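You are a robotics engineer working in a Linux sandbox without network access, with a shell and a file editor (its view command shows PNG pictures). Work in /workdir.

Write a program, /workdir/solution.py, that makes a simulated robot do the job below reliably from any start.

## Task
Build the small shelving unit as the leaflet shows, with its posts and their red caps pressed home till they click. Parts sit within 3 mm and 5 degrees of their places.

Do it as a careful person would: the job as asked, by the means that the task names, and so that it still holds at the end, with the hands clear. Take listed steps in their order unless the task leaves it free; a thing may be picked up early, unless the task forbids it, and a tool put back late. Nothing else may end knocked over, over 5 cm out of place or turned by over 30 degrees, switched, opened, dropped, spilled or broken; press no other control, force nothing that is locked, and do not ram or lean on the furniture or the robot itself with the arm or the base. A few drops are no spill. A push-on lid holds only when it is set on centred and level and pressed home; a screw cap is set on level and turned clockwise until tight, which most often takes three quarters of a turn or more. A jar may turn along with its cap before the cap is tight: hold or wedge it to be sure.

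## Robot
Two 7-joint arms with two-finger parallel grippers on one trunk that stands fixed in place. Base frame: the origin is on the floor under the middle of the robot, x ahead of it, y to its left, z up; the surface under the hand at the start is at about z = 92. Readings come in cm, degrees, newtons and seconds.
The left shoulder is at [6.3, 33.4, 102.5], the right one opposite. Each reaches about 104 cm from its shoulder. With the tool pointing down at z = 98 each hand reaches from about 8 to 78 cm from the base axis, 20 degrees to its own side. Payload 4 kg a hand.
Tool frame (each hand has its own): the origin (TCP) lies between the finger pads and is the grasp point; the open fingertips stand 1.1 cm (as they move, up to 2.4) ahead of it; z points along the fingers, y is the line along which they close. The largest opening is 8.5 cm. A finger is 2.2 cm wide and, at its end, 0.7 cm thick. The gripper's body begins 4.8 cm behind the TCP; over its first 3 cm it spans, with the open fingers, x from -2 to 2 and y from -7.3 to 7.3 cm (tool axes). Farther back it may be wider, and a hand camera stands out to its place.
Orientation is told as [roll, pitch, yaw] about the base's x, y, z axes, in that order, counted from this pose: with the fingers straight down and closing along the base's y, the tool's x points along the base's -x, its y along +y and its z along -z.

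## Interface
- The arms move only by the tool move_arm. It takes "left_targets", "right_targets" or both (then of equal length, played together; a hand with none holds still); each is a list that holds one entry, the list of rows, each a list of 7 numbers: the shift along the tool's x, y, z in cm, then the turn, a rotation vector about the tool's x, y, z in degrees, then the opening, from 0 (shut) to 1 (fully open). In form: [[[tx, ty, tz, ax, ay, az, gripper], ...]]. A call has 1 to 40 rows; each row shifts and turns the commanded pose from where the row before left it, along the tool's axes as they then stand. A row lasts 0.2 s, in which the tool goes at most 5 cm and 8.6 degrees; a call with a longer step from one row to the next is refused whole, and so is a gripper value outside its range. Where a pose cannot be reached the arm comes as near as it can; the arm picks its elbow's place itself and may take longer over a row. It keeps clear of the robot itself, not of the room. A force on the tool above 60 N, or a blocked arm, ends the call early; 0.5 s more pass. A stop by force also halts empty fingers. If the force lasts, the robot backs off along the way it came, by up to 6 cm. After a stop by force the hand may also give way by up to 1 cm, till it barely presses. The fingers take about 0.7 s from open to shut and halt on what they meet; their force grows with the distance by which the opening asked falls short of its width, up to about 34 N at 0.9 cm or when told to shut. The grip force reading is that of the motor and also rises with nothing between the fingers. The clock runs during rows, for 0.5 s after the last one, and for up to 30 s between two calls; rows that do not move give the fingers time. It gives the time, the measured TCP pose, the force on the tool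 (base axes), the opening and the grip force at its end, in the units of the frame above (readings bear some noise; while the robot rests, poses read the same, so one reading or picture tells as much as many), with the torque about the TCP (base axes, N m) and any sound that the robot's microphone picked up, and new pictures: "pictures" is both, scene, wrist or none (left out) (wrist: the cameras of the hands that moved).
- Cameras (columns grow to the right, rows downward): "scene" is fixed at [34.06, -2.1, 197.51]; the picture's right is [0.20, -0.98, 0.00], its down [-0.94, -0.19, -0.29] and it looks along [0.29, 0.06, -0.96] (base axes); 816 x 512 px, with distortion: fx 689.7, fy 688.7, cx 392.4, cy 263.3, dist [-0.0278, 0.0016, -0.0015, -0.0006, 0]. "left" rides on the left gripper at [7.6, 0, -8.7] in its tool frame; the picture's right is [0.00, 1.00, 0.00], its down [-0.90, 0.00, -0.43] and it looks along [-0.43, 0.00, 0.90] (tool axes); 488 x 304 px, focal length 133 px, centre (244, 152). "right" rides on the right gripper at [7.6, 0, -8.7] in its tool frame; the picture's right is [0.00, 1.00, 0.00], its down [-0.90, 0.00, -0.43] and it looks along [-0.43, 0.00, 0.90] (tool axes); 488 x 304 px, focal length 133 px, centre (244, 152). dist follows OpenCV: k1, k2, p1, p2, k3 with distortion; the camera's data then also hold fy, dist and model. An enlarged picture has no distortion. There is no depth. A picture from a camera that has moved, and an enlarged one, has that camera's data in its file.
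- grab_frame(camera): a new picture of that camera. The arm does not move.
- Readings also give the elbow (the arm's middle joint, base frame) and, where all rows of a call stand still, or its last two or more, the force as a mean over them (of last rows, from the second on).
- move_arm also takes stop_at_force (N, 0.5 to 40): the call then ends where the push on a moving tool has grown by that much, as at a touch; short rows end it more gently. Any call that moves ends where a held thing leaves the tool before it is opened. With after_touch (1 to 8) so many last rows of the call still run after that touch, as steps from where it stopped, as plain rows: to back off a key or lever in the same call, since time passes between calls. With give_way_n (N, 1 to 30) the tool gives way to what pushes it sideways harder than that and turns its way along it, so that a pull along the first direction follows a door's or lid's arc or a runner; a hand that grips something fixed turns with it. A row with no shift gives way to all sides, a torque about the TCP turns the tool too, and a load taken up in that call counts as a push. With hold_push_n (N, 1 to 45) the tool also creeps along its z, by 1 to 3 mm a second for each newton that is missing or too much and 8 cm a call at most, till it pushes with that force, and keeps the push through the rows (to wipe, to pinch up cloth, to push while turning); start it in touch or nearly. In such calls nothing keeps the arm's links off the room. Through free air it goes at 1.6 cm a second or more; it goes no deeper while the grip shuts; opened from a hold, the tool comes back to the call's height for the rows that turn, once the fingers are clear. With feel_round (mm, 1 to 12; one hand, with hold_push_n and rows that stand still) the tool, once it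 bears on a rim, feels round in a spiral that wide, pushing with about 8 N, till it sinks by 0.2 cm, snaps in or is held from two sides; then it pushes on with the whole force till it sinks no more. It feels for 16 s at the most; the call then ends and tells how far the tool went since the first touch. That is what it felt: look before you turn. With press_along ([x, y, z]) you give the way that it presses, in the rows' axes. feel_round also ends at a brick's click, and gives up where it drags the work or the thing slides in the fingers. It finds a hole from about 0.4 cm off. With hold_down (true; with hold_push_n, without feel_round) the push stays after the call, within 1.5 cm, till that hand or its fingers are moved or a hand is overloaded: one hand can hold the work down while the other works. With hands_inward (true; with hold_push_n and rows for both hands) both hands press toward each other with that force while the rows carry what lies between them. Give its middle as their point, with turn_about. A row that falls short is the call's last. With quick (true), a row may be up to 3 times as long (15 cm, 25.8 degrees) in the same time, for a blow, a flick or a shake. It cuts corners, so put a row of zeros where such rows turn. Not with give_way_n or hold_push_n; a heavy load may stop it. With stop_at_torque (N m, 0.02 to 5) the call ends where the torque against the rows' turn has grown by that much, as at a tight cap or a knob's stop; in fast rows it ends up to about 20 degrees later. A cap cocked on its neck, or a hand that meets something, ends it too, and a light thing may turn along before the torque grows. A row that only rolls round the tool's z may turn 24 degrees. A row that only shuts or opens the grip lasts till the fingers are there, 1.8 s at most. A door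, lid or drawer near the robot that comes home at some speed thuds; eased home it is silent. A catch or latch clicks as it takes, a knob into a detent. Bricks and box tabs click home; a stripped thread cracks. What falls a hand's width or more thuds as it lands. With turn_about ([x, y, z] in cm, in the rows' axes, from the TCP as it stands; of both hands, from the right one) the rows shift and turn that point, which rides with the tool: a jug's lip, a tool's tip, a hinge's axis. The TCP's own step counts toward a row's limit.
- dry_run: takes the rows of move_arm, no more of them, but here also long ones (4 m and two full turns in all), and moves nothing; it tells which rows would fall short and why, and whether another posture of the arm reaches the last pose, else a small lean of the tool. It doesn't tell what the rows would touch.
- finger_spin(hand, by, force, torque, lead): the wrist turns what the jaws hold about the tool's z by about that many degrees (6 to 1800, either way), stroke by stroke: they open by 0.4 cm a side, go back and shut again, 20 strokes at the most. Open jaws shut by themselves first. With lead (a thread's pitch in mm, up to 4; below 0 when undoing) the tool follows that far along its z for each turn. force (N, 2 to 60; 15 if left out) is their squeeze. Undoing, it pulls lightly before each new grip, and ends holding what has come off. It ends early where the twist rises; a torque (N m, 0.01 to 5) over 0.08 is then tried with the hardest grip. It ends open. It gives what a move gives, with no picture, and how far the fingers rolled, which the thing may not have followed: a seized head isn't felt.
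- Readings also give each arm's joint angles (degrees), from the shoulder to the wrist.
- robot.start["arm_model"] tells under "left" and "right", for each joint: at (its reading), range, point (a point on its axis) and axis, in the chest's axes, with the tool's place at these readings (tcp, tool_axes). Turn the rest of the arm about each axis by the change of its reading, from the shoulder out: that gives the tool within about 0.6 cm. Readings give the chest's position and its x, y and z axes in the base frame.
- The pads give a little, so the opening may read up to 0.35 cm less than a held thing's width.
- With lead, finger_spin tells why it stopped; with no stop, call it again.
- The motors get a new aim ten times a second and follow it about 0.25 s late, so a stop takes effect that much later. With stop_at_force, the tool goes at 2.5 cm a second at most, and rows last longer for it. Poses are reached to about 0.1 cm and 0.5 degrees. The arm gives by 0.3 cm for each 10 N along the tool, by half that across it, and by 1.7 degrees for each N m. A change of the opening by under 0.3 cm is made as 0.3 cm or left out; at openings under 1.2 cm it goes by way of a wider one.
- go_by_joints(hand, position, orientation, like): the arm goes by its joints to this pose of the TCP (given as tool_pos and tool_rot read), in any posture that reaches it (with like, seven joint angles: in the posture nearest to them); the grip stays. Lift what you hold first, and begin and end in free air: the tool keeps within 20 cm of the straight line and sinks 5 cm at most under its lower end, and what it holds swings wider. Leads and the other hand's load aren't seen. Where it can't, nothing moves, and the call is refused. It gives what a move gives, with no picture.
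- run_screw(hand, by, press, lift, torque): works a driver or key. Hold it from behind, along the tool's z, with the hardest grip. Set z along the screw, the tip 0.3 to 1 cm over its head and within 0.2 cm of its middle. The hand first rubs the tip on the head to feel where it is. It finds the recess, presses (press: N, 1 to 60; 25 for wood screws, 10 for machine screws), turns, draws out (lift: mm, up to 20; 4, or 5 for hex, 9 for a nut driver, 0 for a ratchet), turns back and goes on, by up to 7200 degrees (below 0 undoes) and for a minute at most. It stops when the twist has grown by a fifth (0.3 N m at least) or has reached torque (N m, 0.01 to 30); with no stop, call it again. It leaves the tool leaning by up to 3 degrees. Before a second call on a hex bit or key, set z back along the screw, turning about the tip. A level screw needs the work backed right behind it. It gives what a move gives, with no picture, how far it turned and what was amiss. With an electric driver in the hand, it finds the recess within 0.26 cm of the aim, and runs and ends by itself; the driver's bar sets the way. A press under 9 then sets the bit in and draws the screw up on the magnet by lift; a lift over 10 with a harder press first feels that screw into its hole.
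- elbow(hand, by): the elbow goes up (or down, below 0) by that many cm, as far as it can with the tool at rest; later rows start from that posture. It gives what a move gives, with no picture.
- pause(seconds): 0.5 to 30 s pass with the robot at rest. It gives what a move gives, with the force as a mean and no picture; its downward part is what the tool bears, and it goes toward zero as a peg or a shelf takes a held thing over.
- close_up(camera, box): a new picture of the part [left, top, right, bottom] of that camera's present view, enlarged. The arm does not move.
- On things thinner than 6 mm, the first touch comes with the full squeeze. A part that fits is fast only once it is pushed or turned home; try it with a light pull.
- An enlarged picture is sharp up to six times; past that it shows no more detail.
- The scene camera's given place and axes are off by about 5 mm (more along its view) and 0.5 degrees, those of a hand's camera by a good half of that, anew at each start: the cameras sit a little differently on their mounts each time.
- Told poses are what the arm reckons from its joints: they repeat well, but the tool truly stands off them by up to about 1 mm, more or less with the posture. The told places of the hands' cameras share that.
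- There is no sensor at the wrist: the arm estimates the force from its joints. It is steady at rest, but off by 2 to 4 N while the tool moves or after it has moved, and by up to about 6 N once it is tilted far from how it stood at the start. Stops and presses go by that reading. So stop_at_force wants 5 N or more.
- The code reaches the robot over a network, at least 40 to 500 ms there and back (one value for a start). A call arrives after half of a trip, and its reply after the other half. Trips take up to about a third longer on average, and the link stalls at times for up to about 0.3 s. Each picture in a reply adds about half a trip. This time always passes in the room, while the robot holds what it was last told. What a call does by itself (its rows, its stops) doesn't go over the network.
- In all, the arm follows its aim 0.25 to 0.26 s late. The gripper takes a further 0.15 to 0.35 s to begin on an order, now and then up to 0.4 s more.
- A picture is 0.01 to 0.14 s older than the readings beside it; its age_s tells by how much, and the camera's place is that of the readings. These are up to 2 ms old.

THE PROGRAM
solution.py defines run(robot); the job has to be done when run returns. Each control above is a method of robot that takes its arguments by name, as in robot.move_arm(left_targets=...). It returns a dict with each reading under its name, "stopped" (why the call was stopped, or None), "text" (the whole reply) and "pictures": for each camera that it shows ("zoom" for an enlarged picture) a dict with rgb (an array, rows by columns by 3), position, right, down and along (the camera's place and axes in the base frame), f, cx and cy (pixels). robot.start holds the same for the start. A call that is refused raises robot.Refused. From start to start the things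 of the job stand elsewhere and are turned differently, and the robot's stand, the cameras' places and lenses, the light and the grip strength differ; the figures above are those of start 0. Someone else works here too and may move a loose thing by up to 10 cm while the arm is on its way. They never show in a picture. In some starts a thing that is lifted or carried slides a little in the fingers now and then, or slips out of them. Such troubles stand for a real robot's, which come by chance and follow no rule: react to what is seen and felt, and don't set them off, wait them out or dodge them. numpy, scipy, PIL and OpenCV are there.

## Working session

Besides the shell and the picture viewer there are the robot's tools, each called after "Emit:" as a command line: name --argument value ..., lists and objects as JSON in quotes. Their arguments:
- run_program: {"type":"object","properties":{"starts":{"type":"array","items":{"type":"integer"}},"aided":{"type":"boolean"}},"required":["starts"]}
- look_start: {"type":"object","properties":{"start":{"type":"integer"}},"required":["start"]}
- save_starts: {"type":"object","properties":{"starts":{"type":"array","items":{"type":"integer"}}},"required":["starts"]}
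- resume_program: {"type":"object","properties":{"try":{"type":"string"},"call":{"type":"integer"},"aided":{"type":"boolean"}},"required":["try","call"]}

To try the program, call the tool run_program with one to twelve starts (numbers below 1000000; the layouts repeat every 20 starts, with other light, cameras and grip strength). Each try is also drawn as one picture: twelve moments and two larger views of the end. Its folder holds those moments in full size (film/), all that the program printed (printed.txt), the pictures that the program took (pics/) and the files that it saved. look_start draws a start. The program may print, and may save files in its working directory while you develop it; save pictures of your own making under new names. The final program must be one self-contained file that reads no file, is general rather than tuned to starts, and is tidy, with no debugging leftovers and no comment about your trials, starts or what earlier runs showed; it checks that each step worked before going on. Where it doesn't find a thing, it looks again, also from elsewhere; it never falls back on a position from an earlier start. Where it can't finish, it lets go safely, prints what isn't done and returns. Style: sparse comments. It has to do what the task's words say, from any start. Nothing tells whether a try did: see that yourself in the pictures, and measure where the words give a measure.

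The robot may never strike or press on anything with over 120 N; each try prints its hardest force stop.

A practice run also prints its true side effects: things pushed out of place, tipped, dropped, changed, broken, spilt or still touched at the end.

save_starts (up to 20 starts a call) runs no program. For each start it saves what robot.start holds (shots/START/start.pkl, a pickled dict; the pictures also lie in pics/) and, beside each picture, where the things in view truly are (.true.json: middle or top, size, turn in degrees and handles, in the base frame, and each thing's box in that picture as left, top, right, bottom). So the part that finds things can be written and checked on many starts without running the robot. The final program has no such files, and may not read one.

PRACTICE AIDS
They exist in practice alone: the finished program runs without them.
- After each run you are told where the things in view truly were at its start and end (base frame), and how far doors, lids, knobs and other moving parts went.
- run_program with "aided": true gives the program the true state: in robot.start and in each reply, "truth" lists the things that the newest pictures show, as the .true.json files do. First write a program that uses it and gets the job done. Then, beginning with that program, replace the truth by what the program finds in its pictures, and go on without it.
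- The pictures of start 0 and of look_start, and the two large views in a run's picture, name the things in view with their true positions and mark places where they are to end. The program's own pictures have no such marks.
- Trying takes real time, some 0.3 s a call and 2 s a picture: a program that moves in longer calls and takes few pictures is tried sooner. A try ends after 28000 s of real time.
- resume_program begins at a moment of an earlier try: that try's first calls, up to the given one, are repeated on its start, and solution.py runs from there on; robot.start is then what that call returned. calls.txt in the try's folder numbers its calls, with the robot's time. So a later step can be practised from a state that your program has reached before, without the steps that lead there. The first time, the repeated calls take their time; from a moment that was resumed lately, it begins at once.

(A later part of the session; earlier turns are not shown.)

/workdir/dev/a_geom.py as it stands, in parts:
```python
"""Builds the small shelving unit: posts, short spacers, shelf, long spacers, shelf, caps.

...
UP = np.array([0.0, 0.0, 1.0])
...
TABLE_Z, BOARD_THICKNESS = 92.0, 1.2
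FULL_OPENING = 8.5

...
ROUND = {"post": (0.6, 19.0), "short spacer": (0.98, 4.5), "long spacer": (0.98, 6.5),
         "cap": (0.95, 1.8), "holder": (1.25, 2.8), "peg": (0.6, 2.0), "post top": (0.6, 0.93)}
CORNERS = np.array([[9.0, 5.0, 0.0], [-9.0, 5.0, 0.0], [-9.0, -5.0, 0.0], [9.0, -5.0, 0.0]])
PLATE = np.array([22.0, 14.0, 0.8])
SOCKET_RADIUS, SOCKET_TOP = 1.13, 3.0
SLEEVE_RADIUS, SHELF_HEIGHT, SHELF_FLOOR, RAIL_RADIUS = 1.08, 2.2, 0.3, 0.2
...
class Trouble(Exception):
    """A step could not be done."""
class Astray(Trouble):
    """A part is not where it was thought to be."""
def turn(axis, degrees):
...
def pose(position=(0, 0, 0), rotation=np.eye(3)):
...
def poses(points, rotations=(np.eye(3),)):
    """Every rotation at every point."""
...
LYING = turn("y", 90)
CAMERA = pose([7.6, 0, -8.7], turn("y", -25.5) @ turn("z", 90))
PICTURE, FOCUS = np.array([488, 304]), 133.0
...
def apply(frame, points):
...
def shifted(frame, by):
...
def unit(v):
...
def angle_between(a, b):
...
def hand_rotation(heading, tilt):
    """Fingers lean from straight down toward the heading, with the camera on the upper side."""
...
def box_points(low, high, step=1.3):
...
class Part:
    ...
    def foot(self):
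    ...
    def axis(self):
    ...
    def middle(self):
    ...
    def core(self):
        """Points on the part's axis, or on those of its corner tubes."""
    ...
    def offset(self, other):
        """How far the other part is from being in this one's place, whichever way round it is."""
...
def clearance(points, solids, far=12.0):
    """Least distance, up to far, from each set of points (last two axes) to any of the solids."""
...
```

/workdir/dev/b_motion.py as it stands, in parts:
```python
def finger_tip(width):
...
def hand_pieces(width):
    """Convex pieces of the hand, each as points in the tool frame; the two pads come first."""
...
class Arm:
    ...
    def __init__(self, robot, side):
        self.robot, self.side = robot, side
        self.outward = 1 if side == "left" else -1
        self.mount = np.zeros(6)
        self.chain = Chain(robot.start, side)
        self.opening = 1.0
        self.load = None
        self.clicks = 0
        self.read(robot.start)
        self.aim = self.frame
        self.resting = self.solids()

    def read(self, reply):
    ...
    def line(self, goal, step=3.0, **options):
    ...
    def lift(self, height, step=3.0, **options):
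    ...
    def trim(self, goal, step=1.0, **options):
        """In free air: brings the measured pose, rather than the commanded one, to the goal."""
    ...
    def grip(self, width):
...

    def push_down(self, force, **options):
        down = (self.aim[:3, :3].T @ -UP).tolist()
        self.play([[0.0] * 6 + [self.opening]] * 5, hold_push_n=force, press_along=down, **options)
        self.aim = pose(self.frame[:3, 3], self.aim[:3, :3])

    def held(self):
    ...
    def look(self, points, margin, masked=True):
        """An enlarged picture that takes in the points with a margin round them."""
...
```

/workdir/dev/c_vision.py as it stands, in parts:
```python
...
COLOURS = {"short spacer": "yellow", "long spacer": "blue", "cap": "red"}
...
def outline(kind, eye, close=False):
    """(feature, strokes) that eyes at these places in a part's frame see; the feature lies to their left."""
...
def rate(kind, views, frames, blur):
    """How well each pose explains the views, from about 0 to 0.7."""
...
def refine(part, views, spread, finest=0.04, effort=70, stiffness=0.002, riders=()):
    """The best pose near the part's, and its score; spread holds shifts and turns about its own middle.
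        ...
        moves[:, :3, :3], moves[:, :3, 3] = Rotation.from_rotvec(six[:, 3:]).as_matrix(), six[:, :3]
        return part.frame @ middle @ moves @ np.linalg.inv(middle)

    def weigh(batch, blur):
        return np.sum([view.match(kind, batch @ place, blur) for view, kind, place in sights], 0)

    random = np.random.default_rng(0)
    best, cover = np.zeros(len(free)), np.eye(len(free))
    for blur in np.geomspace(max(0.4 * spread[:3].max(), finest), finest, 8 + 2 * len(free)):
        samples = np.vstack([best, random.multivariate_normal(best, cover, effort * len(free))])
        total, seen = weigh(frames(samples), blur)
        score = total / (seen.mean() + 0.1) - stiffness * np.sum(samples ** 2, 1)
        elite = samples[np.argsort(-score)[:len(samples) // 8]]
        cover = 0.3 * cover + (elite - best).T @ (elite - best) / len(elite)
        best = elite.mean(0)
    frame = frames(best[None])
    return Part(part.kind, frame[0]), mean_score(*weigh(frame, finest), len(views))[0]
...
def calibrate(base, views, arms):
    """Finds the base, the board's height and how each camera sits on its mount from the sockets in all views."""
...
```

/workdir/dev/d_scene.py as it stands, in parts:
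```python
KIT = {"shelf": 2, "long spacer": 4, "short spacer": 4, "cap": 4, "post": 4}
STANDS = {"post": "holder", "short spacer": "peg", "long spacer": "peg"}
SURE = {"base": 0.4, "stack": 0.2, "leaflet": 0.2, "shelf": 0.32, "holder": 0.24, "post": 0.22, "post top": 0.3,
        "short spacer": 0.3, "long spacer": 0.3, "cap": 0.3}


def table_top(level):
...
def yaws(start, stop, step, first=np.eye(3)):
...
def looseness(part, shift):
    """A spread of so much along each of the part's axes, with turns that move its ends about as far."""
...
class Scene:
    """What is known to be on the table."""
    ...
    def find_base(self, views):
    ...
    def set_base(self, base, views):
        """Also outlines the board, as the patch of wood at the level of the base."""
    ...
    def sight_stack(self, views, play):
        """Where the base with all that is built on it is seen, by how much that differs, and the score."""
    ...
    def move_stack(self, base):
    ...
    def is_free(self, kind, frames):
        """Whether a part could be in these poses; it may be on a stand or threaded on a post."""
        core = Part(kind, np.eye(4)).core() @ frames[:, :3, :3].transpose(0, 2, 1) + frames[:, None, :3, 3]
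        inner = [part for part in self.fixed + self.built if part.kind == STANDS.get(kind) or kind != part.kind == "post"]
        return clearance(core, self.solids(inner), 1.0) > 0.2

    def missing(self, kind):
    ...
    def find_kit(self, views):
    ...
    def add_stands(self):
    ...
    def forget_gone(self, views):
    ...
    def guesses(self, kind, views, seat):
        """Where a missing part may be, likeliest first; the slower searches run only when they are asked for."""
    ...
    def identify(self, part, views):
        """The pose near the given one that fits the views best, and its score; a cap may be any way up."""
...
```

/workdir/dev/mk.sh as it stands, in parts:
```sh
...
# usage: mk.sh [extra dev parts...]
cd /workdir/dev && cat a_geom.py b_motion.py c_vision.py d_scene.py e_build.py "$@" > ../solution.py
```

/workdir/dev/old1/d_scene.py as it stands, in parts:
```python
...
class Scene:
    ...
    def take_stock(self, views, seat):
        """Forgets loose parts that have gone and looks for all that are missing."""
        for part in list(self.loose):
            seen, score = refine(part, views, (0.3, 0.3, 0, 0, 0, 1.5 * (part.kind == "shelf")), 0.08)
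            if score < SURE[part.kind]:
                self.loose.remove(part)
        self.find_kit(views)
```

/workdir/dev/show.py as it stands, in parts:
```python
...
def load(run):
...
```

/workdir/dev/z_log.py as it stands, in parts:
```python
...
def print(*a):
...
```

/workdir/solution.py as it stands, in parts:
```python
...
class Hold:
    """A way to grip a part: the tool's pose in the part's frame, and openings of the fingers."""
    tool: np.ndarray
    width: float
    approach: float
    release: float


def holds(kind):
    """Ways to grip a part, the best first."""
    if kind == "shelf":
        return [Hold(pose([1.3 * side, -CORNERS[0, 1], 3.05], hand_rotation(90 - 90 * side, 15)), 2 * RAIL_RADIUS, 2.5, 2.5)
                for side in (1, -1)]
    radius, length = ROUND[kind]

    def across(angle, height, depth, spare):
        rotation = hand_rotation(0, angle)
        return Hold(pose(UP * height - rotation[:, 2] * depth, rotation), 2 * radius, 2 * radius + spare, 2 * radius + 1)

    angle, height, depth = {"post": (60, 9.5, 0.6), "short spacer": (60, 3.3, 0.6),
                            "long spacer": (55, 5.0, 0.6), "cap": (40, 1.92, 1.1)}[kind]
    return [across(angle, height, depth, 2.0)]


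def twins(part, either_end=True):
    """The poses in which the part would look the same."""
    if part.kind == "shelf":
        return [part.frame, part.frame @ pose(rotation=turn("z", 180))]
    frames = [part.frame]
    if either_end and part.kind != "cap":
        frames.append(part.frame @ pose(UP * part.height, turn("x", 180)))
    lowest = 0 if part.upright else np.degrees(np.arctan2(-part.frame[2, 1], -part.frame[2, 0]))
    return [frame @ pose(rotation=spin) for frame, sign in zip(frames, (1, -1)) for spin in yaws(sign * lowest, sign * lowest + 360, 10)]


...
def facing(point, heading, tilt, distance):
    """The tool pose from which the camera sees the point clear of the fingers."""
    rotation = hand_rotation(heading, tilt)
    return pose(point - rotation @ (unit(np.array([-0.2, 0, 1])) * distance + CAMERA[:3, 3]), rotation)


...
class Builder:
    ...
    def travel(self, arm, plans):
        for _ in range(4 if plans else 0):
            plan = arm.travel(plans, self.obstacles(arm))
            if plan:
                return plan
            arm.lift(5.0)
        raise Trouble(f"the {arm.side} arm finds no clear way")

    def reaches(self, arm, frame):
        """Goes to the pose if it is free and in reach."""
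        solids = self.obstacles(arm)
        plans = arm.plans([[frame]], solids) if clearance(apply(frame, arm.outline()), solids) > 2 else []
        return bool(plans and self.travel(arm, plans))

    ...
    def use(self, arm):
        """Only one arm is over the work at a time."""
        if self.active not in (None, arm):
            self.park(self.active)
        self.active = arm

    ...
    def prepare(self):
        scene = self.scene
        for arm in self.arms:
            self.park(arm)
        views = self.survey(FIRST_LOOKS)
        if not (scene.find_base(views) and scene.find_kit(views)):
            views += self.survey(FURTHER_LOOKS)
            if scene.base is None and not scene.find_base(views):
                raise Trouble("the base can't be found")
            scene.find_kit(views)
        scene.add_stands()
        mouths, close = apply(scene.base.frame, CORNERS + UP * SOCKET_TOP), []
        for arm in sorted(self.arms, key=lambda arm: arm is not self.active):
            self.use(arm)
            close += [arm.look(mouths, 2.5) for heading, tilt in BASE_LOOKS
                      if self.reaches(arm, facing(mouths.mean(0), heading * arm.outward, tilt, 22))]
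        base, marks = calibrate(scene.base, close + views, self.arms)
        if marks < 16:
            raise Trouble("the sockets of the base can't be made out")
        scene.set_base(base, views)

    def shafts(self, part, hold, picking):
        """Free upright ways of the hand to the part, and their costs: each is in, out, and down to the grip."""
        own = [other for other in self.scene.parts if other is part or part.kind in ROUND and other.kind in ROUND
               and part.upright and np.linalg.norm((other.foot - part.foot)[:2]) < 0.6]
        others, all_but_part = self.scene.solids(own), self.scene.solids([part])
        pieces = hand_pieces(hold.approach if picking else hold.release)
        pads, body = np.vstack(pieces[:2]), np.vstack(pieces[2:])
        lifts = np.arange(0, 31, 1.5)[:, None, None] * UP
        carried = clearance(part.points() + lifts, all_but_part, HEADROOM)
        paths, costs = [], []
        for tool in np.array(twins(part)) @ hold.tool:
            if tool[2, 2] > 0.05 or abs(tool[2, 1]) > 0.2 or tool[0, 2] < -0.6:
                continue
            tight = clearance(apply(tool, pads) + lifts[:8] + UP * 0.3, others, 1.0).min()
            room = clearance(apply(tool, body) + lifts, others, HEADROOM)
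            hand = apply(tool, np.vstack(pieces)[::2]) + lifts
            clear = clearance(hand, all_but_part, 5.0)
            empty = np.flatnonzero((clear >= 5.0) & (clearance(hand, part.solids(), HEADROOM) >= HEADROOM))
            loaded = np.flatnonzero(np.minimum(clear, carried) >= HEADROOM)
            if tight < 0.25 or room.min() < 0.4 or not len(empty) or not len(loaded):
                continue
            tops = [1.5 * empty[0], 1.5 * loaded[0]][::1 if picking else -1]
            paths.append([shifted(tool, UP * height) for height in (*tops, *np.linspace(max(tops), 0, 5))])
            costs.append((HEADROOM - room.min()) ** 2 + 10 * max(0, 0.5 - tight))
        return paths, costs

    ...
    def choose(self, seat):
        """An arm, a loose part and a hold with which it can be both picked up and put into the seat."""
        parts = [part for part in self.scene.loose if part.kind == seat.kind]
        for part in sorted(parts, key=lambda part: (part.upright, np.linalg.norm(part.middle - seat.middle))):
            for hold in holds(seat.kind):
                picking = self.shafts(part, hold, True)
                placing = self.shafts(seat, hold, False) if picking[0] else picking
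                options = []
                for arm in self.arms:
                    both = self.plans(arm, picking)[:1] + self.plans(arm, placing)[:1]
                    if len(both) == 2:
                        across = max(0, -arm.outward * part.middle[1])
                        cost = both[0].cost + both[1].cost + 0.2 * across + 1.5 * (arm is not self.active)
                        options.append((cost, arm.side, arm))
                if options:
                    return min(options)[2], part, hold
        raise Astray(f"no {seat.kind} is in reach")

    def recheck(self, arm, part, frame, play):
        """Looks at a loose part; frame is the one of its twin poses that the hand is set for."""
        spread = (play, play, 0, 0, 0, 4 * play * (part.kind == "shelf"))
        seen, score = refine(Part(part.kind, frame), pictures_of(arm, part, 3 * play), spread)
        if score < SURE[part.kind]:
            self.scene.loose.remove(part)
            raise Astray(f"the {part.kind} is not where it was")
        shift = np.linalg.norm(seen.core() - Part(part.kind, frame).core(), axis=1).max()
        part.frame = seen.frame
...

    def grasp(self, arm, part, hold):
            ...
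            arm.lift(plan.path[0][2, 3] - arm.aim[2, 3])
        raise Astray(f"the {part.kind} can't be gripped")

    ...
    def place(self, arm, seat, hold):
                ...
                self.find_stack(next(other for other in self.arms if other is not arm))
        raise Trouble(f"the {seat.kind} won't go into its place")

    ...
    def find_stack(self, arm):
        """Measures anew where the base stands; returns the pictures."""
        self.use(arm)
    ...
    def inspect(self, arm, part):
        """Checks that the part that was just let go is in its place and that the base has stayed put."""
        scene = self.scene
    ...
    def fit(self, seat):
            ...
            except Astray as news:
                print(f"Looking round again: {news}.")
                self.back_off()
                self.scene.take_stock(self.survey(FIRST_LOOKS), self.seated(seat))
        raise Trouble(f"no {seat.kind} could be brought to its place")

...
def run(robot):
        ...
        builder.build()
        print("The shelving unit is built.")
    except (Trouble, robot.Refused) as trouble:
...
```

```bash
cd /workdir/dev; python - <<'E'
def sub(f,a,b,n=1):
    s=open(f).read(); assert s.count(a)>=1,(f,a); open(f,'w').write(s.replace(a,b,n))
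sub('c_vision.py','max(0.4 * spread[:3].max(), finest)','max(0.4 * np.median(spread[:3]), finest)')
sub('d_scene.py','''        inner = [part for part in self.fixed + self.built if part.kind == STANDS.get(kind) or kind != part.kind == "post"]
        return clearance(core, self.solids(inner), 1.0) > 0.2''','''        mates = ("holder",) if kind == "post" else ("peg", "post")
        return clearance(core, self.solids([part for part in self.fixed + self.built if part.kind in mates]), 1.0) > 0.2''')
sub('b_motion.py','''        self.load = None
        self.clicks = 0''','''        self.load = self.hold = self.source = None
        self.clicks = 0''')
sub('b_motion.py','''    def push_down(self, force, **options):
        down = (self.aim[:3, :3].T @ -UP).tolist()
        self.play([[0.0] * 6 + [self.opening]] * 5, hold_push_n=force, press_along=down, **options)
        self.aim = pose(self.frame[:3, 3], self.aim[:3, :3])
''','''    def push_down(self, force, sideways=np.zeros(3), rows=5, **options):
        step, down = np.array([sideways / rows, -UP]) @ self.aim[:3, :3]
        self.play([[*step.tolist(), 0.0, 0.0, 0.0, self.opening]] * rows, hold_push_n=force, press_along=down.tolist(), **options)
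        self.aim = pose(self.frame[:3, 3], self.aim[:3, :3])
''')
E
cat > e_build.py <<'E'


STEPS = (("post", 0.8), ("short spacer", 3.0), ("shelf", 7.5), ("long spacer", 9.7), ("shelf", 16.2), ("cap", 18.6))
SNAPPING = ("post", "cap")
POST_TOP = PLATE[2] + ROUND["post"][1]
HEADROOM, SEATED = 3.0, 0.55

# Places of the left hand (x, y, z, heading, tilt); those of the right hand are their mirror images.
PARK = (36, 46, 126, 0, 15)
LOOKS = ((34, 36, 122, 0, 15), (50, 32, 122, 0, 25), (64, 30, 122, -70, 25), (50, 8, 122, 0, 25), (34, 12, 122, 0, 15))
FURTHER_LOOKS = ((56, 44, 124, 10, 10), (58, 4, 126, -30, 10), (56, 30, 112, -80, 60), (42, 10, 108, -10, 65), (50, 30, 122, -140, 20))

# Directions (heading, tilt) from which the left hand looks at a thing.
BASE_LOOKS = ((-10, 15), (-80, 35), (10, 50), (-70, 12))
CLOSE_LOOKS = ((-80, 40), (-10, 15), (10, 50), (70, 40), (-45, 45), (40, 20), (-120, 35), (120, 35), (0, 70))

# How far a held part may have shifted and turned along its own axes.
PLAY_IN_HAND = {"short spacer": (0.3, 0.05, 0.6, 0, 2, 0), "long spacer": (0.3, 0.05, 0.6, 0, 2, 0),
                "cap": (0.3, 0.05, 0.3, 0, 0, 0), "shelf": (0.5, 0.15, 0.6, 2, 3, 1)}


@dataclass
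class Hold:
    """A way to grip a part: the tool's pose in the part's frame, and openings of the fingers."""
    tool: np.ndarray
    width: float
    approach: float
    release: float


def end_for_end(length):
    return pose(UP * length, turn("x", 180))


def holds(kind):
    """Ways to grip a part, the best first."""
    if kind == "shelf":
        return [Hold(pose([1.3 * side, -CORNERS[0, 1], 3.05], hand_rotation(90 - 90 * side, 15)), 2 * RAIL_RADIUS, 2.5, 2.5)
                for side in (1, -1)]
    radius, length = ROUND[kind]

    def across(angle, height, depth, spare):
        rotation = hand_rotation(0, angle)
        return Hold(pose(UP * height - rotation[:, 2] * depth, rotation), 2 * radius, 2 * radius + spare, 2 * radius + 1)

    def at_tips(angle, height):
        """The fingers reach only so far past the axis that the part can lie on a floor."""
        reach = (radius - 0.12 - FINGER_WIDTH / 2 * np.cos(np.radians(angle))) / np.sin(np.radians(angle))
        return across(angle, height, finger_tip(2 * radius) - reach, 1.1)

    standing, lying = {"post": ((60, 9.5, 0.6), itertools.product((80, 90, 68), (11, 13, 9.5, 15, 17))),
                       "short spacer": ((60, 3.3, 0.6), ((65, 3.1), (78, 3.3), (90, 3.3), (55, 2.9))),
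                       "long spacer": ((55, 5.0, 0.6), itertools.product((65, 78, 90), (5.0, 3.2))),
                       "cap": ((40, 1.92, 1.1), ((78, 1.5), (90, 1.4), (68, 1.5), (58, 1.4)))}[kind]
    ways = [across(*standing, 2.0)] + [at_tips(*hold) for hold in lying]
    if kind != "post":
        by_ends = pose([0.2 - finger_tip(length), 0, length / 2], LYING @ turn("z", 90) @ turn("z", 0))
        ways.append(Hold(by_ends, length, length + 1.6, length + 1.6))
    if kind == "cap":
        ways += [Hold(end_for_end(length) @ way.tool, way.width, way.approach, way.release) for way in ways[1:]]
    return ways


def twins(part):
    """The poses in which the part would look the same."""
    if part.kind == "shelf":
        return part.frame @ poses([np.zeros(3)], yaws(0, 360, 180))
    frames = [part.frame] if part.kind == "cap" else [part.frame, part.frame @ end_for_end(part.height)]
    return np.vstack([frame @ poses([np.zeros(3)], yaws(0, 360, 10)) for frame in frames])


def station(arm, x, y, z, heading, tilt):
    return pose([x, y * arm.outward, z], hand_rotation(heading * arm.outward, tilt))


def facing(point, heading, tilt, distance):
    """The tool pose from which the camera sees the point clear of the fingers."""
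    rotation = hand_rotation(heading, tilt)
    return pose(point - rotation @ (unit(np.array([-0.2, 0, 1])) * distance + CAMERA[:3, 3]), rotation)


def pictures_of(arm, part, margin, masked=True):
    if part.kind == "post":
        ends = apply(part.frame, np.outer([0, 0.55, 1], UP * part.height))
        return [arm.look(half, margin + 0.6, masked) for half in (ends[:2], ends[1:])]
    return [arm.look(part.points(), margin, masked)]


class Builder:
    def __init__(self, robot):
        self.arms = [Arm(robot, side) for side in ("left", "right")]
        self.scene = Scene()
        self.active = None
        self.first_views = []

    # Moving about

    def obstacles(self, arm):
        return self.scene.solids() + [solid for other in self.arms if other is not arm for solid in other.resting]

    def travel(self, arm, plans):
        for _ in range(4 if plans else 0):
            plan = arm.travel(plans, self.obstacles(arm))
            if plan:
                return plan
            arm.lift(5.0)
        raise Trouble(f"the {arm.side} arm finds no clear way")

    def reaches(self, arm, frame):
        """Goes to the pose if it is free and in reach."""
        solids = self.obstacles(arm)
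        plans = arm.plans([[frame]], solids) if clearance(apply(frame, arm.outline()), solids) > 2 else []
        return bool(plans and self.travel(arm, plans))

    def rise(self, arm):
        """Straight up, till the hand and its load are clear of everything."""
        heights = np.arange(0, 31, 1.5)
        room = clearance(apply(arm.frame, arm.outline()) + heights[:, None, None] * UP, self.scene.solids(), HEADROOM)
        if room[0] < HEADROOM:
            arm.lift(heights[np.argmax(room)], 1.5)

    def park(self, arm):
        self.rise(arm)
        self.reaches(arm, station(arm, *PARK))
        arm.resting = arm.solids()

    def use(self, arm):
        """Only one arm is over the work at a time."""
        if self.active not in (None, arm):
            self.park(self.active)
        self.active = arm

    def free_arms(self):
        return [arm for arm in sorted(self.arms, key=lambda arm: arm is not self.active) if arm.load is None]

    # Looking

    def survey(self, stations):
        views = []
        for arm in self.free_arms():
            self.use(arm)
            views += [arm.view(PICTURE * (0.5, 0.335), 0.5, 35) for place in stations if self.reaches(arm, station(arm, *place))]
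        for view, earlier in itertools.product(views, self.first_views):
            if np.linalg.norm(view.told - earlier.told) < 2:
                view.earlier = earlier
        return views

    def look_round(self, arm, points, middle, distance, directions, count, blocking=()):
        """Pictures of the points from so many of the directions as are open."""
        self.use(arm)
        views = []
        for heading, tilt in directions:
            frame = facing(middle, heading * arm.outward, tilt, distance)
            sight = np.linspace(middle, (frame @ CAMERA)[:3, 3], 30)[3:]
            if len(views) < count and clearance(sight, blocking) > 0.3 and self.reaches(arm, frame):
                views.append(arm.look(points, 2.3))
        return views

    def prepare(self):
        scene = self.scene
        for arm in self.arms:
            self.park(arm)
        views = self.survey(LOOKS)
        self.first_views = list(views)
        if not (scene.find_base(views) and scene.find_kit(views)):
            views += self.survey(FURTHER_LOOKS)
            if scene.base is None and not scene.find_base(views):
                raise Trouble("the base can't be found")
            scene.find_kit(views)
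        scene.add_stands()
        mouths = apply(scene.base.frame, CORNERS + UP * SOCKET_TOP)
        close = [view for arm in self.free_arms() for view in self.look_round(arm, mouths, mouths.mean(0), 22, BASE_LOOKS, 4)]
        base, marks = calibrate(scene.base, close + views, self.arms)
        if marks < 16:
            raise Trouble("the sockets of the base can't be made out")
        scene.set_base(base, views)

    def stack_points(self):
        return np.vstack([part.core() for part in [self.scene.base] + self.scene.built])

    def stack_is_there(self, arm, tolerance):
        _, shift, score = self.scene.sight_stack([arm.look(self.stack_points(), 2.0)], 0.3)
        return shift < tolerance and score > SURE["stack"]

    def find_stack(self):
        """Measures anew where the base stands; returns the pictures."""
        scene = self.scene
        for play in (0.8, 4.0):
            points = self.stack_points()
            views = self.look_round(self.free_arms()[0], points, scene.base.foot + UP * 8, 30 + 2 * play, CLOSE_LOOKS, 3)
            seen, shift, score = scene.sight_stack(views, play)
            if score > SURE["stack"]:
                if shift > 0.15:
                    scene.move_stack(seen)
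                return views
        raise Trouble("the base can't be found")

    def examine(self, guess):
        """Looks at a place from nearby, and lists the part as loose if it is there."""
        scene = self.scene
        arm = self.active if abs(guess.middle[1]) < 12 else self.arms[int(guess.middle[1] < 0)]
        others = scene.solids()
        scene.loose.append(guess)
        views = self.look_round(arm, guess.points(), guess.middle, 30 if guess.kind == "shelf" else 26, CLOSE_LOOKS, 3, others)
        scene.loose.remove(guess)
        part, score = scene.identify(guess, views)
        known = [other for other in scene.loose + scene.built if other.kind == part.kind]
        if score > SURE_NEARBY[part.kind] and all(part.offset(other) > 1 for other in known):
            scene.loose.append(part)

    def take_stock(self, seat):
        """Forgets loose parts that have gone and looks for all that are missing."""
        scene, views = self.scene, []
        for stations in (LOOKS, FURTHER_LOOKS):
            views += self.survey(stations)
            if stations is LOOKS:
                _, shift, score = scene.sight_stack(views, 0.8)
                if shift > 0.5 or score < SURE["stack"]:
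                    self.find_stack()
                scene.forget_gone(views)
            for kind in filter(scene.missing, KIT):
                for guess in scene.guesses(kind, views, self.seated(seat)):
                    self.examine(guess)
                    if not scene.missing(kind):
                        break
            if not scene.missing(seat.kind):
                return

    # Planning a grip

    def shafts(self, part, hold, picking):
        """Free upright ways of the hand to the part, and their costs: each is in, out, and down to the grip."""
        own = [other for other in self.scene.parts if other is part or part.kind in ROUND and other.kind in ROUND
               and part.upright and np.linalg.norm((other.foot - part.foot)[:2]) < 0.6]
        tools = twins(part) @ hold.tool
        tools = tools[(tools[:, 2, 2] < 0.05) & (tools[:, 0, 2] > -0.6) & ((np.abs(tools[:, 2, 1]) < 0.2) | (part.kind == "shelf"))]
        others, all_but_part = self.scene.solids(own), self.scene.solids([part])
        pieces = hand_pieces(hold.approach if picking else hold.release)
        pads, body = np.vstack(pieces[:2] + hand_pieces(hold.width)[:2]), np.vstack(pieces[2:])
        lifts = np.arange(0, 31, 1.5)[:, None, None] * UP
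        carried = clearance(part.points() + lifts, all_but_part, HEADROOM)
        paths, costs = [], []
        for tool in tools:
            tight = clearance(apply(tool, pads) + lifts[:8] + UP * 0.2, others, 1.0).min()
            room = clearance(apply(tool, body) + lifts, others, HEADROOM).min() if tight > 0.2 else 0
            if room < 0.4:
                continue
            hand = apply(tool, np.vstack(pieces)[::2]) + lifts
            clear = clearance(hand, all_but_part, 5.0)
            empty = np.flatnonzero((clear >= 5.0) & (clearance(hand, part.solids(), HEADROOM) >= HEADROOM))
            loaded = np.flatnonzero(np.minimum(clear, carried) >= HEADROOM)
            if len(empty) and len(loaded):
                tops = [1.5 * empty[0], 1.5 * loaded[0]][::1 if picking else -1]
                paths.append([shifted(tool, UP * height) for height in (*tops, *np.linspace(max(tops), 0, 5))])
                costs.append((HEADROOM - room) ** 2 + 10 * max(0, 0.5 - tight))
        return paths, costs

    def plans(self, arm, shafts):
        paths, costs = shafts
        return arm.plans(paths, self.obstacles(arm), costs) if paths else []

    def best_arm(self, part, *shafts):
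        options = []
        for arm in self.arms:
            best = [plan.cost for shaft in shafts for plan in self.plans(arm, shaft)[:1]]
            if len(best) == len(shafts):
                across = max(0, -arm.outward * part.middle[1])
                options.append((sum(best) + 0.2 * across + 1.5 * (arm is not self.active), arm.side, arm))
        return min(options)[2] if options else None

    def choose(self, part, goals):
        """An arm, a hold and the first of the goals to which the part can be carried with them, or None."""
        picks = {}
        for goal in goals:
            for i, hold in enumerate(holds(part.kind)):
                if i not in picks:
                    picks[i] = self.shafts(part, hold, True)
                arm = picks[i][0] and self.best_arm(part, picks[i], self.shafts(goal, hold, False))
                if arm:
                    return arm, hold, goal
        return None

    # Handling parts

    def recheck(self, arm, part, play):
        """Looks at a loose part once more; returns by how much its place had to be corrected."""
        if part.kind == "shelf" or abs(part.axis[2]) > 0.97:
            free = (1, 1, 0, 0, 0, 1)
        else:
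            free = (0, 1, part.kind != "post", 1, 0, 0)
        views = pictures_of(arm, part, 3 * play)
        seen, score = refine(part, views, looseness(part, play) * free)
        tipped = part.kind == "cap" and score < 0.6 and angle_between(self.scene.identify(seen, views)[0].axis, seen.axis) > 40
        if score < SURE[part.kind] or tipped:
            self.scene.loose.remove(part)
            raise Astray(f"the {part.kind} is not where it was")
        shift = seen.offset(part)
        part.frame = seen.frame
        return shift

    def grasp(self, arm, part, hold):
        """Picks the part up and lifts it clear."""
        self.use(arm)
        arm.grip(hold.approach)
        for _ in range(3):
            plan = self.travel(arm, self.plans(arm, self.shafts(part, hold, True)))
            way_in, way_out = (frame[2, 3] - plan.path[-1][2, 3] for frame in plan.path[:2])
            tool = np.linalg.inv(part.frame) @ plan.path[-1]
            if self.recheck(arm, part, 0.5) > 0.8:
                continue
            arm.trim(shifted(part.frame @ tool, UP * way_in))
            arm.lift(-way_in, 0.5, stop_at_force=10)
            if (arm.frame - part.frame @ tool)[2, 3] < 0.35 and self.recheck(arm, part, 0.3) < 0.6:
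                arm.trim(part.frame @ tool, 0.3)
                arm.grip(0)
                if -0.35 < arm.width - hold.width < 0.2:
                    self.scene.loose.remove(part)
                    arm.load, arm.hold, arm.source = Part(part.kind, np.linalg.inv(hold.tool)), hold, part
                    return arm.lift(way_out)
                arm.grip(hold.approach)
            arm.lift(plan.path[0][2, 3] - arm.aim[2, 3])
        self.scene.loose.remove(part)
        raise Astray(f"the {part.kind} can't be gripped")

    def measure_load(self, arm):
        """Sees how the part has slid in the fingers."""
        arm.load = Part(arm.load.kind, np.linalg.inv(arm.hold.tool))
        part = arm.held()
        if part.kind == "post":
            # Only its top shows well; a slight lean is taken out by the socket.
            top = part.frame @ pose(UP * (part.height - ROUND["post top"][1]))
            slides = box_points((0, -0.2, -3), (0, 0.2, 1.5), 0.04)
            view = arm.look(apply(top, [UP * -3, UP * 2.5]), 1.0, False)
            scores = rate("post top", [view], top @ poses(slides), 0.02)
            seen, score = Part("post", part.frame @ pose(slides[np.argmax(scores)] * UP)), scores.max()
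        else:
            views = pictures_of(arm, part, 1.5, part.kind == "shelf")
            seen, score = refine(part, views, PLAY_IN_HAND[part.kind], stiffness=0.004)
        if score > SURE[part.kind]:
            arm.load = Part(part.kind, np.linalg.inv(arm.frame) @ seen.frame)

    def approach(self, arm, goal):
        """Carries the load to over the goal; returns the load's pose there and the height for the way out."""
        self.use(arm)
        plan = self.travel(arm, self.plans(arm, self.shafts(goal, arm.hold, False)))
        return plan.path[-1] @ np.linalg.inv(arm.hold.tool), plan.path[1][2, 3]

    def lower(self, arm, target, mouth):
        """Lowers the load, threading it at the mouth's height over the target; tells whether it came to rest there."""
        def above(height):
            return shifted(target @ np.linalg.inv(arm.load.frame), UP * height)

        def height():
            return arm.held().foot[2] - target[2, 3]

        def on_line():
            return np.linalg.norm((arm.held().foot - target[:3, 3])[:2]) < 0.9

        arm.trim(above(mouth + 1.5), 1.5)
        arm.trim(above(mouth + 1.0))
        arm.lift(-mouth - 2.2, 0.5, stop_at_force=10)
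        if height() > max(SEATED, mouth - 0.7):
            arm.push_down(12, feel_round=6)
        for _ in range(6):
            before = height()
            if SEATED < before < mouth - 0.7 and on_line():
                arm.push_down(12, give_way_n=4)
            if before - height() < 0.3:
                break
        return -0.9 < height() < SEATED and on_line()

    def let_go(self, arm, height):
        arm.load = None
        arm.grip(arm.hold.release)
        arm.lift(height - arm.aim[2, 3])

    def put_down(self, arm, spot):
        self.rise(arm)
        target, way_out = self.approach(arm, spot)
        self.lower(arm, target, ROUND[STANDS[spot.kind]][1] if spot.kind in STANDS and spot.upright else 0)
        self.let_go(arm, way_out)
        self.scene.loose.append(spot)

    def place(self, arm, seat):
        """Brings the load to its seat; tells whether it clicked."""
        mouth = (SOCKET_TOP if seat.kind == "post" else POST_TOP) - seat.foot[2]
        for attempt in range(3):
            if attempt:
                self.rise(arm)
                self.find_stack()
            target, way_out = self.approach(arm, self.seated(seat))
            clicks = arm.clicks
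            self.measure_load(arm)
            if not self.lower(arm, target, mouth):
                continue
            for force in (20, 28) if seat.kind in SNAPPING else ():
                if arm.clicks == clicks and arm.held().foot[2] > target[2, 3] - 0.9:
                    arm.push_down(force)
            if seat.kind not in SNAPPING or arm.clicks > clicks or self.stack_is_there(arm, 1.0):
                self.let_go(arm, way_out)
                return arm.clicks > clicks
        self.put_down(arm, arm.source)
        raise Astray(f"the {seat.kind} won't go into its place")

    def touch(self, part, tools):
        """Sets the shut fingertips on the part, in one of these poses; returns the arm and the way it took."""
        for tool in tools:
            shafts = self.shafts(part, Hold(tool, 0, 0, 0), True)
            arm = self.best_arm(part, shafts)
            if arm:
                self.use(arm)
                arm.grip(0)
                plan = self.travel(arm, self.plans(arm, shafts))
                arm.trim(plan.path[0])
                arm.line(shifted(plan.path[-1], -UP * 1.0), 0.5, stop_at_force=6)
                return arm, plan
        raise Trouble(f"the {part.kind} is out of reach")

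    def press_home(self, part):
        """Presses on the top of a part for which the grip was too weak; tells whether it clicked."""
        clicks = sum(arm.clicks for arm in self.arms)
        arm, plan = self.touch(part, [pose(UP * (part.height + finger_tip(0)), hand_rotation(0, 0))])
        for force in (25, 35, 45):
            if sum(arm.clicks for arm in self.arms) == clicks and arm.frame[2, 3] > plan.path[-1][2, 3] - 0.7:
                arm.push_down(force)
        arm.line(plan.path[0])
        return sum(arm.clicks for arm in self.arms) > clicks

    # The job

    def seated(self, seat):
        return Part(seat.kind, self.scene.base.frame @ seat.frame)

    def seats(self):
        """The places of the parts on the base, in the leaflet's order and the far corners first."""
        corners = sorted(CORNERS, key=lambda corner: -apply(self.scene.base.frame, corner) @ (3, 1, 0))
        return [Part(kind, pose(corner + UP * level))
                for kind, level in STEPS for corner in ([np.zeros(3)] if kind == "shelf" else corners)]

    def confirm(self, part):
        """Checks that the part that was just let go is in its place and that the base has stayed put."""
        def is_seen(views):
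            return rate(part.kind, views, part.frame[None], 0.15)[0] > 0.8 * SURE[part.kind]

        if not (self.stack_is_there(self.active, 0.4) and is_seen(pictures_of(self.active, part, 1.5))):
            if not is_seen(self.find_stack()):
                self.scene.built.remove(part)
                raise Astray(f"the {part.kind} is not in its place")

    def bring(self, seat):
        """Takes one step toward filling the seat; returns None while it is empty, else whether the part clicked."""
        goal = self.seated(seat)
        parts = sorted((part for part in self.scene.loose if part.kind == seat.kind),
                       key=lambda part: (part.upright, np.linalg.norm(part.middle - goal.middle)))
        for part in parts:
            if part.offset(goal) < (1.0 if seat.kind in SNAPPING else 0.5):
                self.scene.loose.remove(part)
                return False
        for part in parts:
            clearings = self.scene.clearings(part.kind) if part.kind in COLOURS else ()
            choice = self.choose(part, itertools.chain([goal], clearings))
            if choice:
                arm, hold, place = choice
                self.grasp(arm, part, hold)
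                return self.place(arm, seat) if place is goal else self.put_down(arm, place)
        raise Astray(f"no {seat.kind} is in reach")

    def fill(self, seat):
        """Fits a part, and starts over whenever one goes astray."""
        for _ in range(8):
            try:
                clicked = self.bring(seat)
                if clicked is not None:
                    part = self.seated(seat)
                    self.scene.built.append(part)
                    self.confirm(part)
                    if seat.kind in SNAPPING and not (clicked or self.press_home(part)):
                        self.scene.built.remove(part)
                        raise Trouble(f"the {seat.kind} doesn't click")
                    return
            except Astray as news:
                print(f"Looking round again: {news}.")
                self.active.grip(max(self.active.width, 3.0))
                self.rise(self.active)
                self.take_stock(seat)
        raise Trouble(f"no {seat.kind} could be brought to its place")

    def build(self):
        self.prepare()
        for seat in self.seats():
            self.fill(seat)

    def finish(self):
        """Puts back whatever is still held and takes the hands away."""
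        for arm in self.arms:
            if arm.load is not None:
                self.put_down(arm, arm.source)
        if self.active:
            self.park(self.active)


def run(robot):
    builder = Builder(robot)
    for step in (builder.build, builder.finish):
        try:
            step()
        except Exception as trouble:
            print(f"Stopped: {trouble}.")
    undone = Counter(KIT) - Counter(part.kind for part in builder.scene.built)
    if undone:
        print("Not done, still to be fitted:", ", ".join(f"{count} x {kind}" for kind, count in undone.items()))
    else:
        print("The shelving unit is built.")
E
python - <<'E'
def sub(f,a,b,n=1):
    s=open(f).read(); assert s.count(a)>=1,(f,a); open(f,'w').write(s.replace(a,b,n))
sub('/workdir/dev/a_geom.py','FULL_OPENING = 8.5','FULL_OPENING, FINGER_WIDTH = 8.5, 2.2')
sub('/workdir/dev/d_scene.py','''"cap": 0.3}
''','''"cap": 0.3}
SURE_NEARBY = {"shelf": 0.33, "post": 0.28, "short spacer": 0.36, "long spacer": 0.36, "cap": 0.42}
''')
sub('/workdir/dev/d_scene.py',' "post top": 0.3,\n','\n')
sub('/workdir/dev/e_build.py','LYING @ turn("z", 90) @ turn("z", 0)','LYING @ turn("z", 90)')
E
cat fake.py; python -c "
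exec(open('/workdir/dev/tv.py').read())
print(LYING@turn('z',90))"
```

```text
"""kinematic stand-in for the robot with stubbed vision: exercises the planner and the flow"""
import pickle, sys, time, numpy as np
from scipy.spatial.transform import Rotation
for f in ('a_geom','b_motion','c_vision','d_scene','e_build'): exec(compile(open(f'/workdir/dev/{f}.py').read(),f,'exec'))
np.set_printoptions(precision=1,suppress=True,linewidth=200)
def note(*a): pass
YS=(-11,-17.2,-23.4,-29.6)
def stock(S):
    S.base=Part('base',pose([62,8,93.2],turn('z',90))); S.board=Solid(pose([72.9,7.8,90.2]),(49,84.7,3))
    S.fixed=[Part('leaflet',pose([76.8,7.9,93.2]))]
    S.loose=[Part(k,pose([x,y,93.2])) for k,x in (("post",73.5),("long spacer",66.5),("short spacer",59.5),("cap",53)) for y in YS]+[Part('shelf',pose([63,y,93.2])) for y in (28.1,43.1)]
    return True
Scene.find_base=lambda S,v: stock(S); Scene.find_kit=lambda S,v: True; Scene.set_base=lambda S,b,v: None
def calibrate(base,views,arms): return base,40
def refine(part,*a,**k): return part,0.5
def rate(*a,**k): return [0.5]
Arm.view=lambda *a,**k: None
class Fake:
    class Refused(Exception): pass
    def __init__(s,start=6):
        s.start=pickle.load(open(f'/workdir/shots/{start}/start.pkl','rb')); s.st={k:v for k,v in s.start.items() if k!='pictures'}; s.st['text']=''
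        s.ch={n:Chain(s.start,n) for n in('left','right')}; s.n=0; s.swings=0
    def set(s,n,F,q):
        s.n+=1; s.st[n+'_tool_pos']=np.round(F[:3,3],2).tolist(); s.st[n+'_tool_rot']=np.round(Rotation.from_matrix(F[:3,:3]@DOWN_TOOL).as_euler('xyz',degrees=True),2).tolist(); s.st[n+'_joint angles']=q.tolist()
    def move_arm(s,**kw):
        n='left' if 'left_targets' in kw else 'right'
        F=pose(s.st[n+'_tool_pos'],turn('xyz',s.st[n+'_tool_rot'])@DOWN_TOOL); q=np.array([s.st[n+'_joint angles']])
        for r in kw[n+'_targets'][0]:
            F=nudged(F,np.r_[r[:3],np.radians(r[3:6])]); q,_=s.ch[n].solve(q,F,3)
        if 'stop_at_force' in kw and getattr(s,'B').active.load is not None and len(kw[n+'_targets'][0])<40: F=shifted(F,UP*1.2)
        s.st['text']='heard snap' if 'hold_push_n' in kw else ''
        s.st[n+'_grip_width']=(r[6]*8.5 or s.width); s.set(n,F,q[0]); return dict(s.st)
    def go_by_joints(s,hand,position,orientation,like):
        s.swings+=1; s.st['text']=''; s.set(hand,pose(position,turn('xyz',orientation)@DOWN_TOOL),np.array(like)); return dict(s.st)
if __name__=='__main__':
    R=Fake(int(sys.argv[1]) if len(sys.argv)>1 else 6); B=R.B=Builder(R); t=time.time(); B.prepare(); print('prepare',R.n,round(time.time()-t))
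    _t=Builder.travel
    def travel(self,arm,plans):
        n=R.swings; m=R.n; p=_t(self,arm,plans); z=p.path[-1][:3,2]
        print('   ',arm.side[0],'legs',R.swings-n,'lifts',R.n-m-R.swings+n,'cost %.1f'%p.cost,'at',p.path[-1][:3,3],'head %.0f'%np.degrees(np.arctan2(z[1],z[0])),'tops',[round(f[2,3]-p.path[-1][2,3],1).item() for f in p.path[:2]],end=';'); return p
    Builder.travel=travel
    for seat in B.seats():
        R.width=holds(seat.kind)[0].width; t=time.time(); print(seat.kind[:5],end=''); B.fit(seat); print(' %.1fs'%(time.time()-t))
    B.finish(); print(R.n)
[[ 0. -0.  1.]
 [ 1.  0.  0.]
 [-0.  1.  0.]]
```

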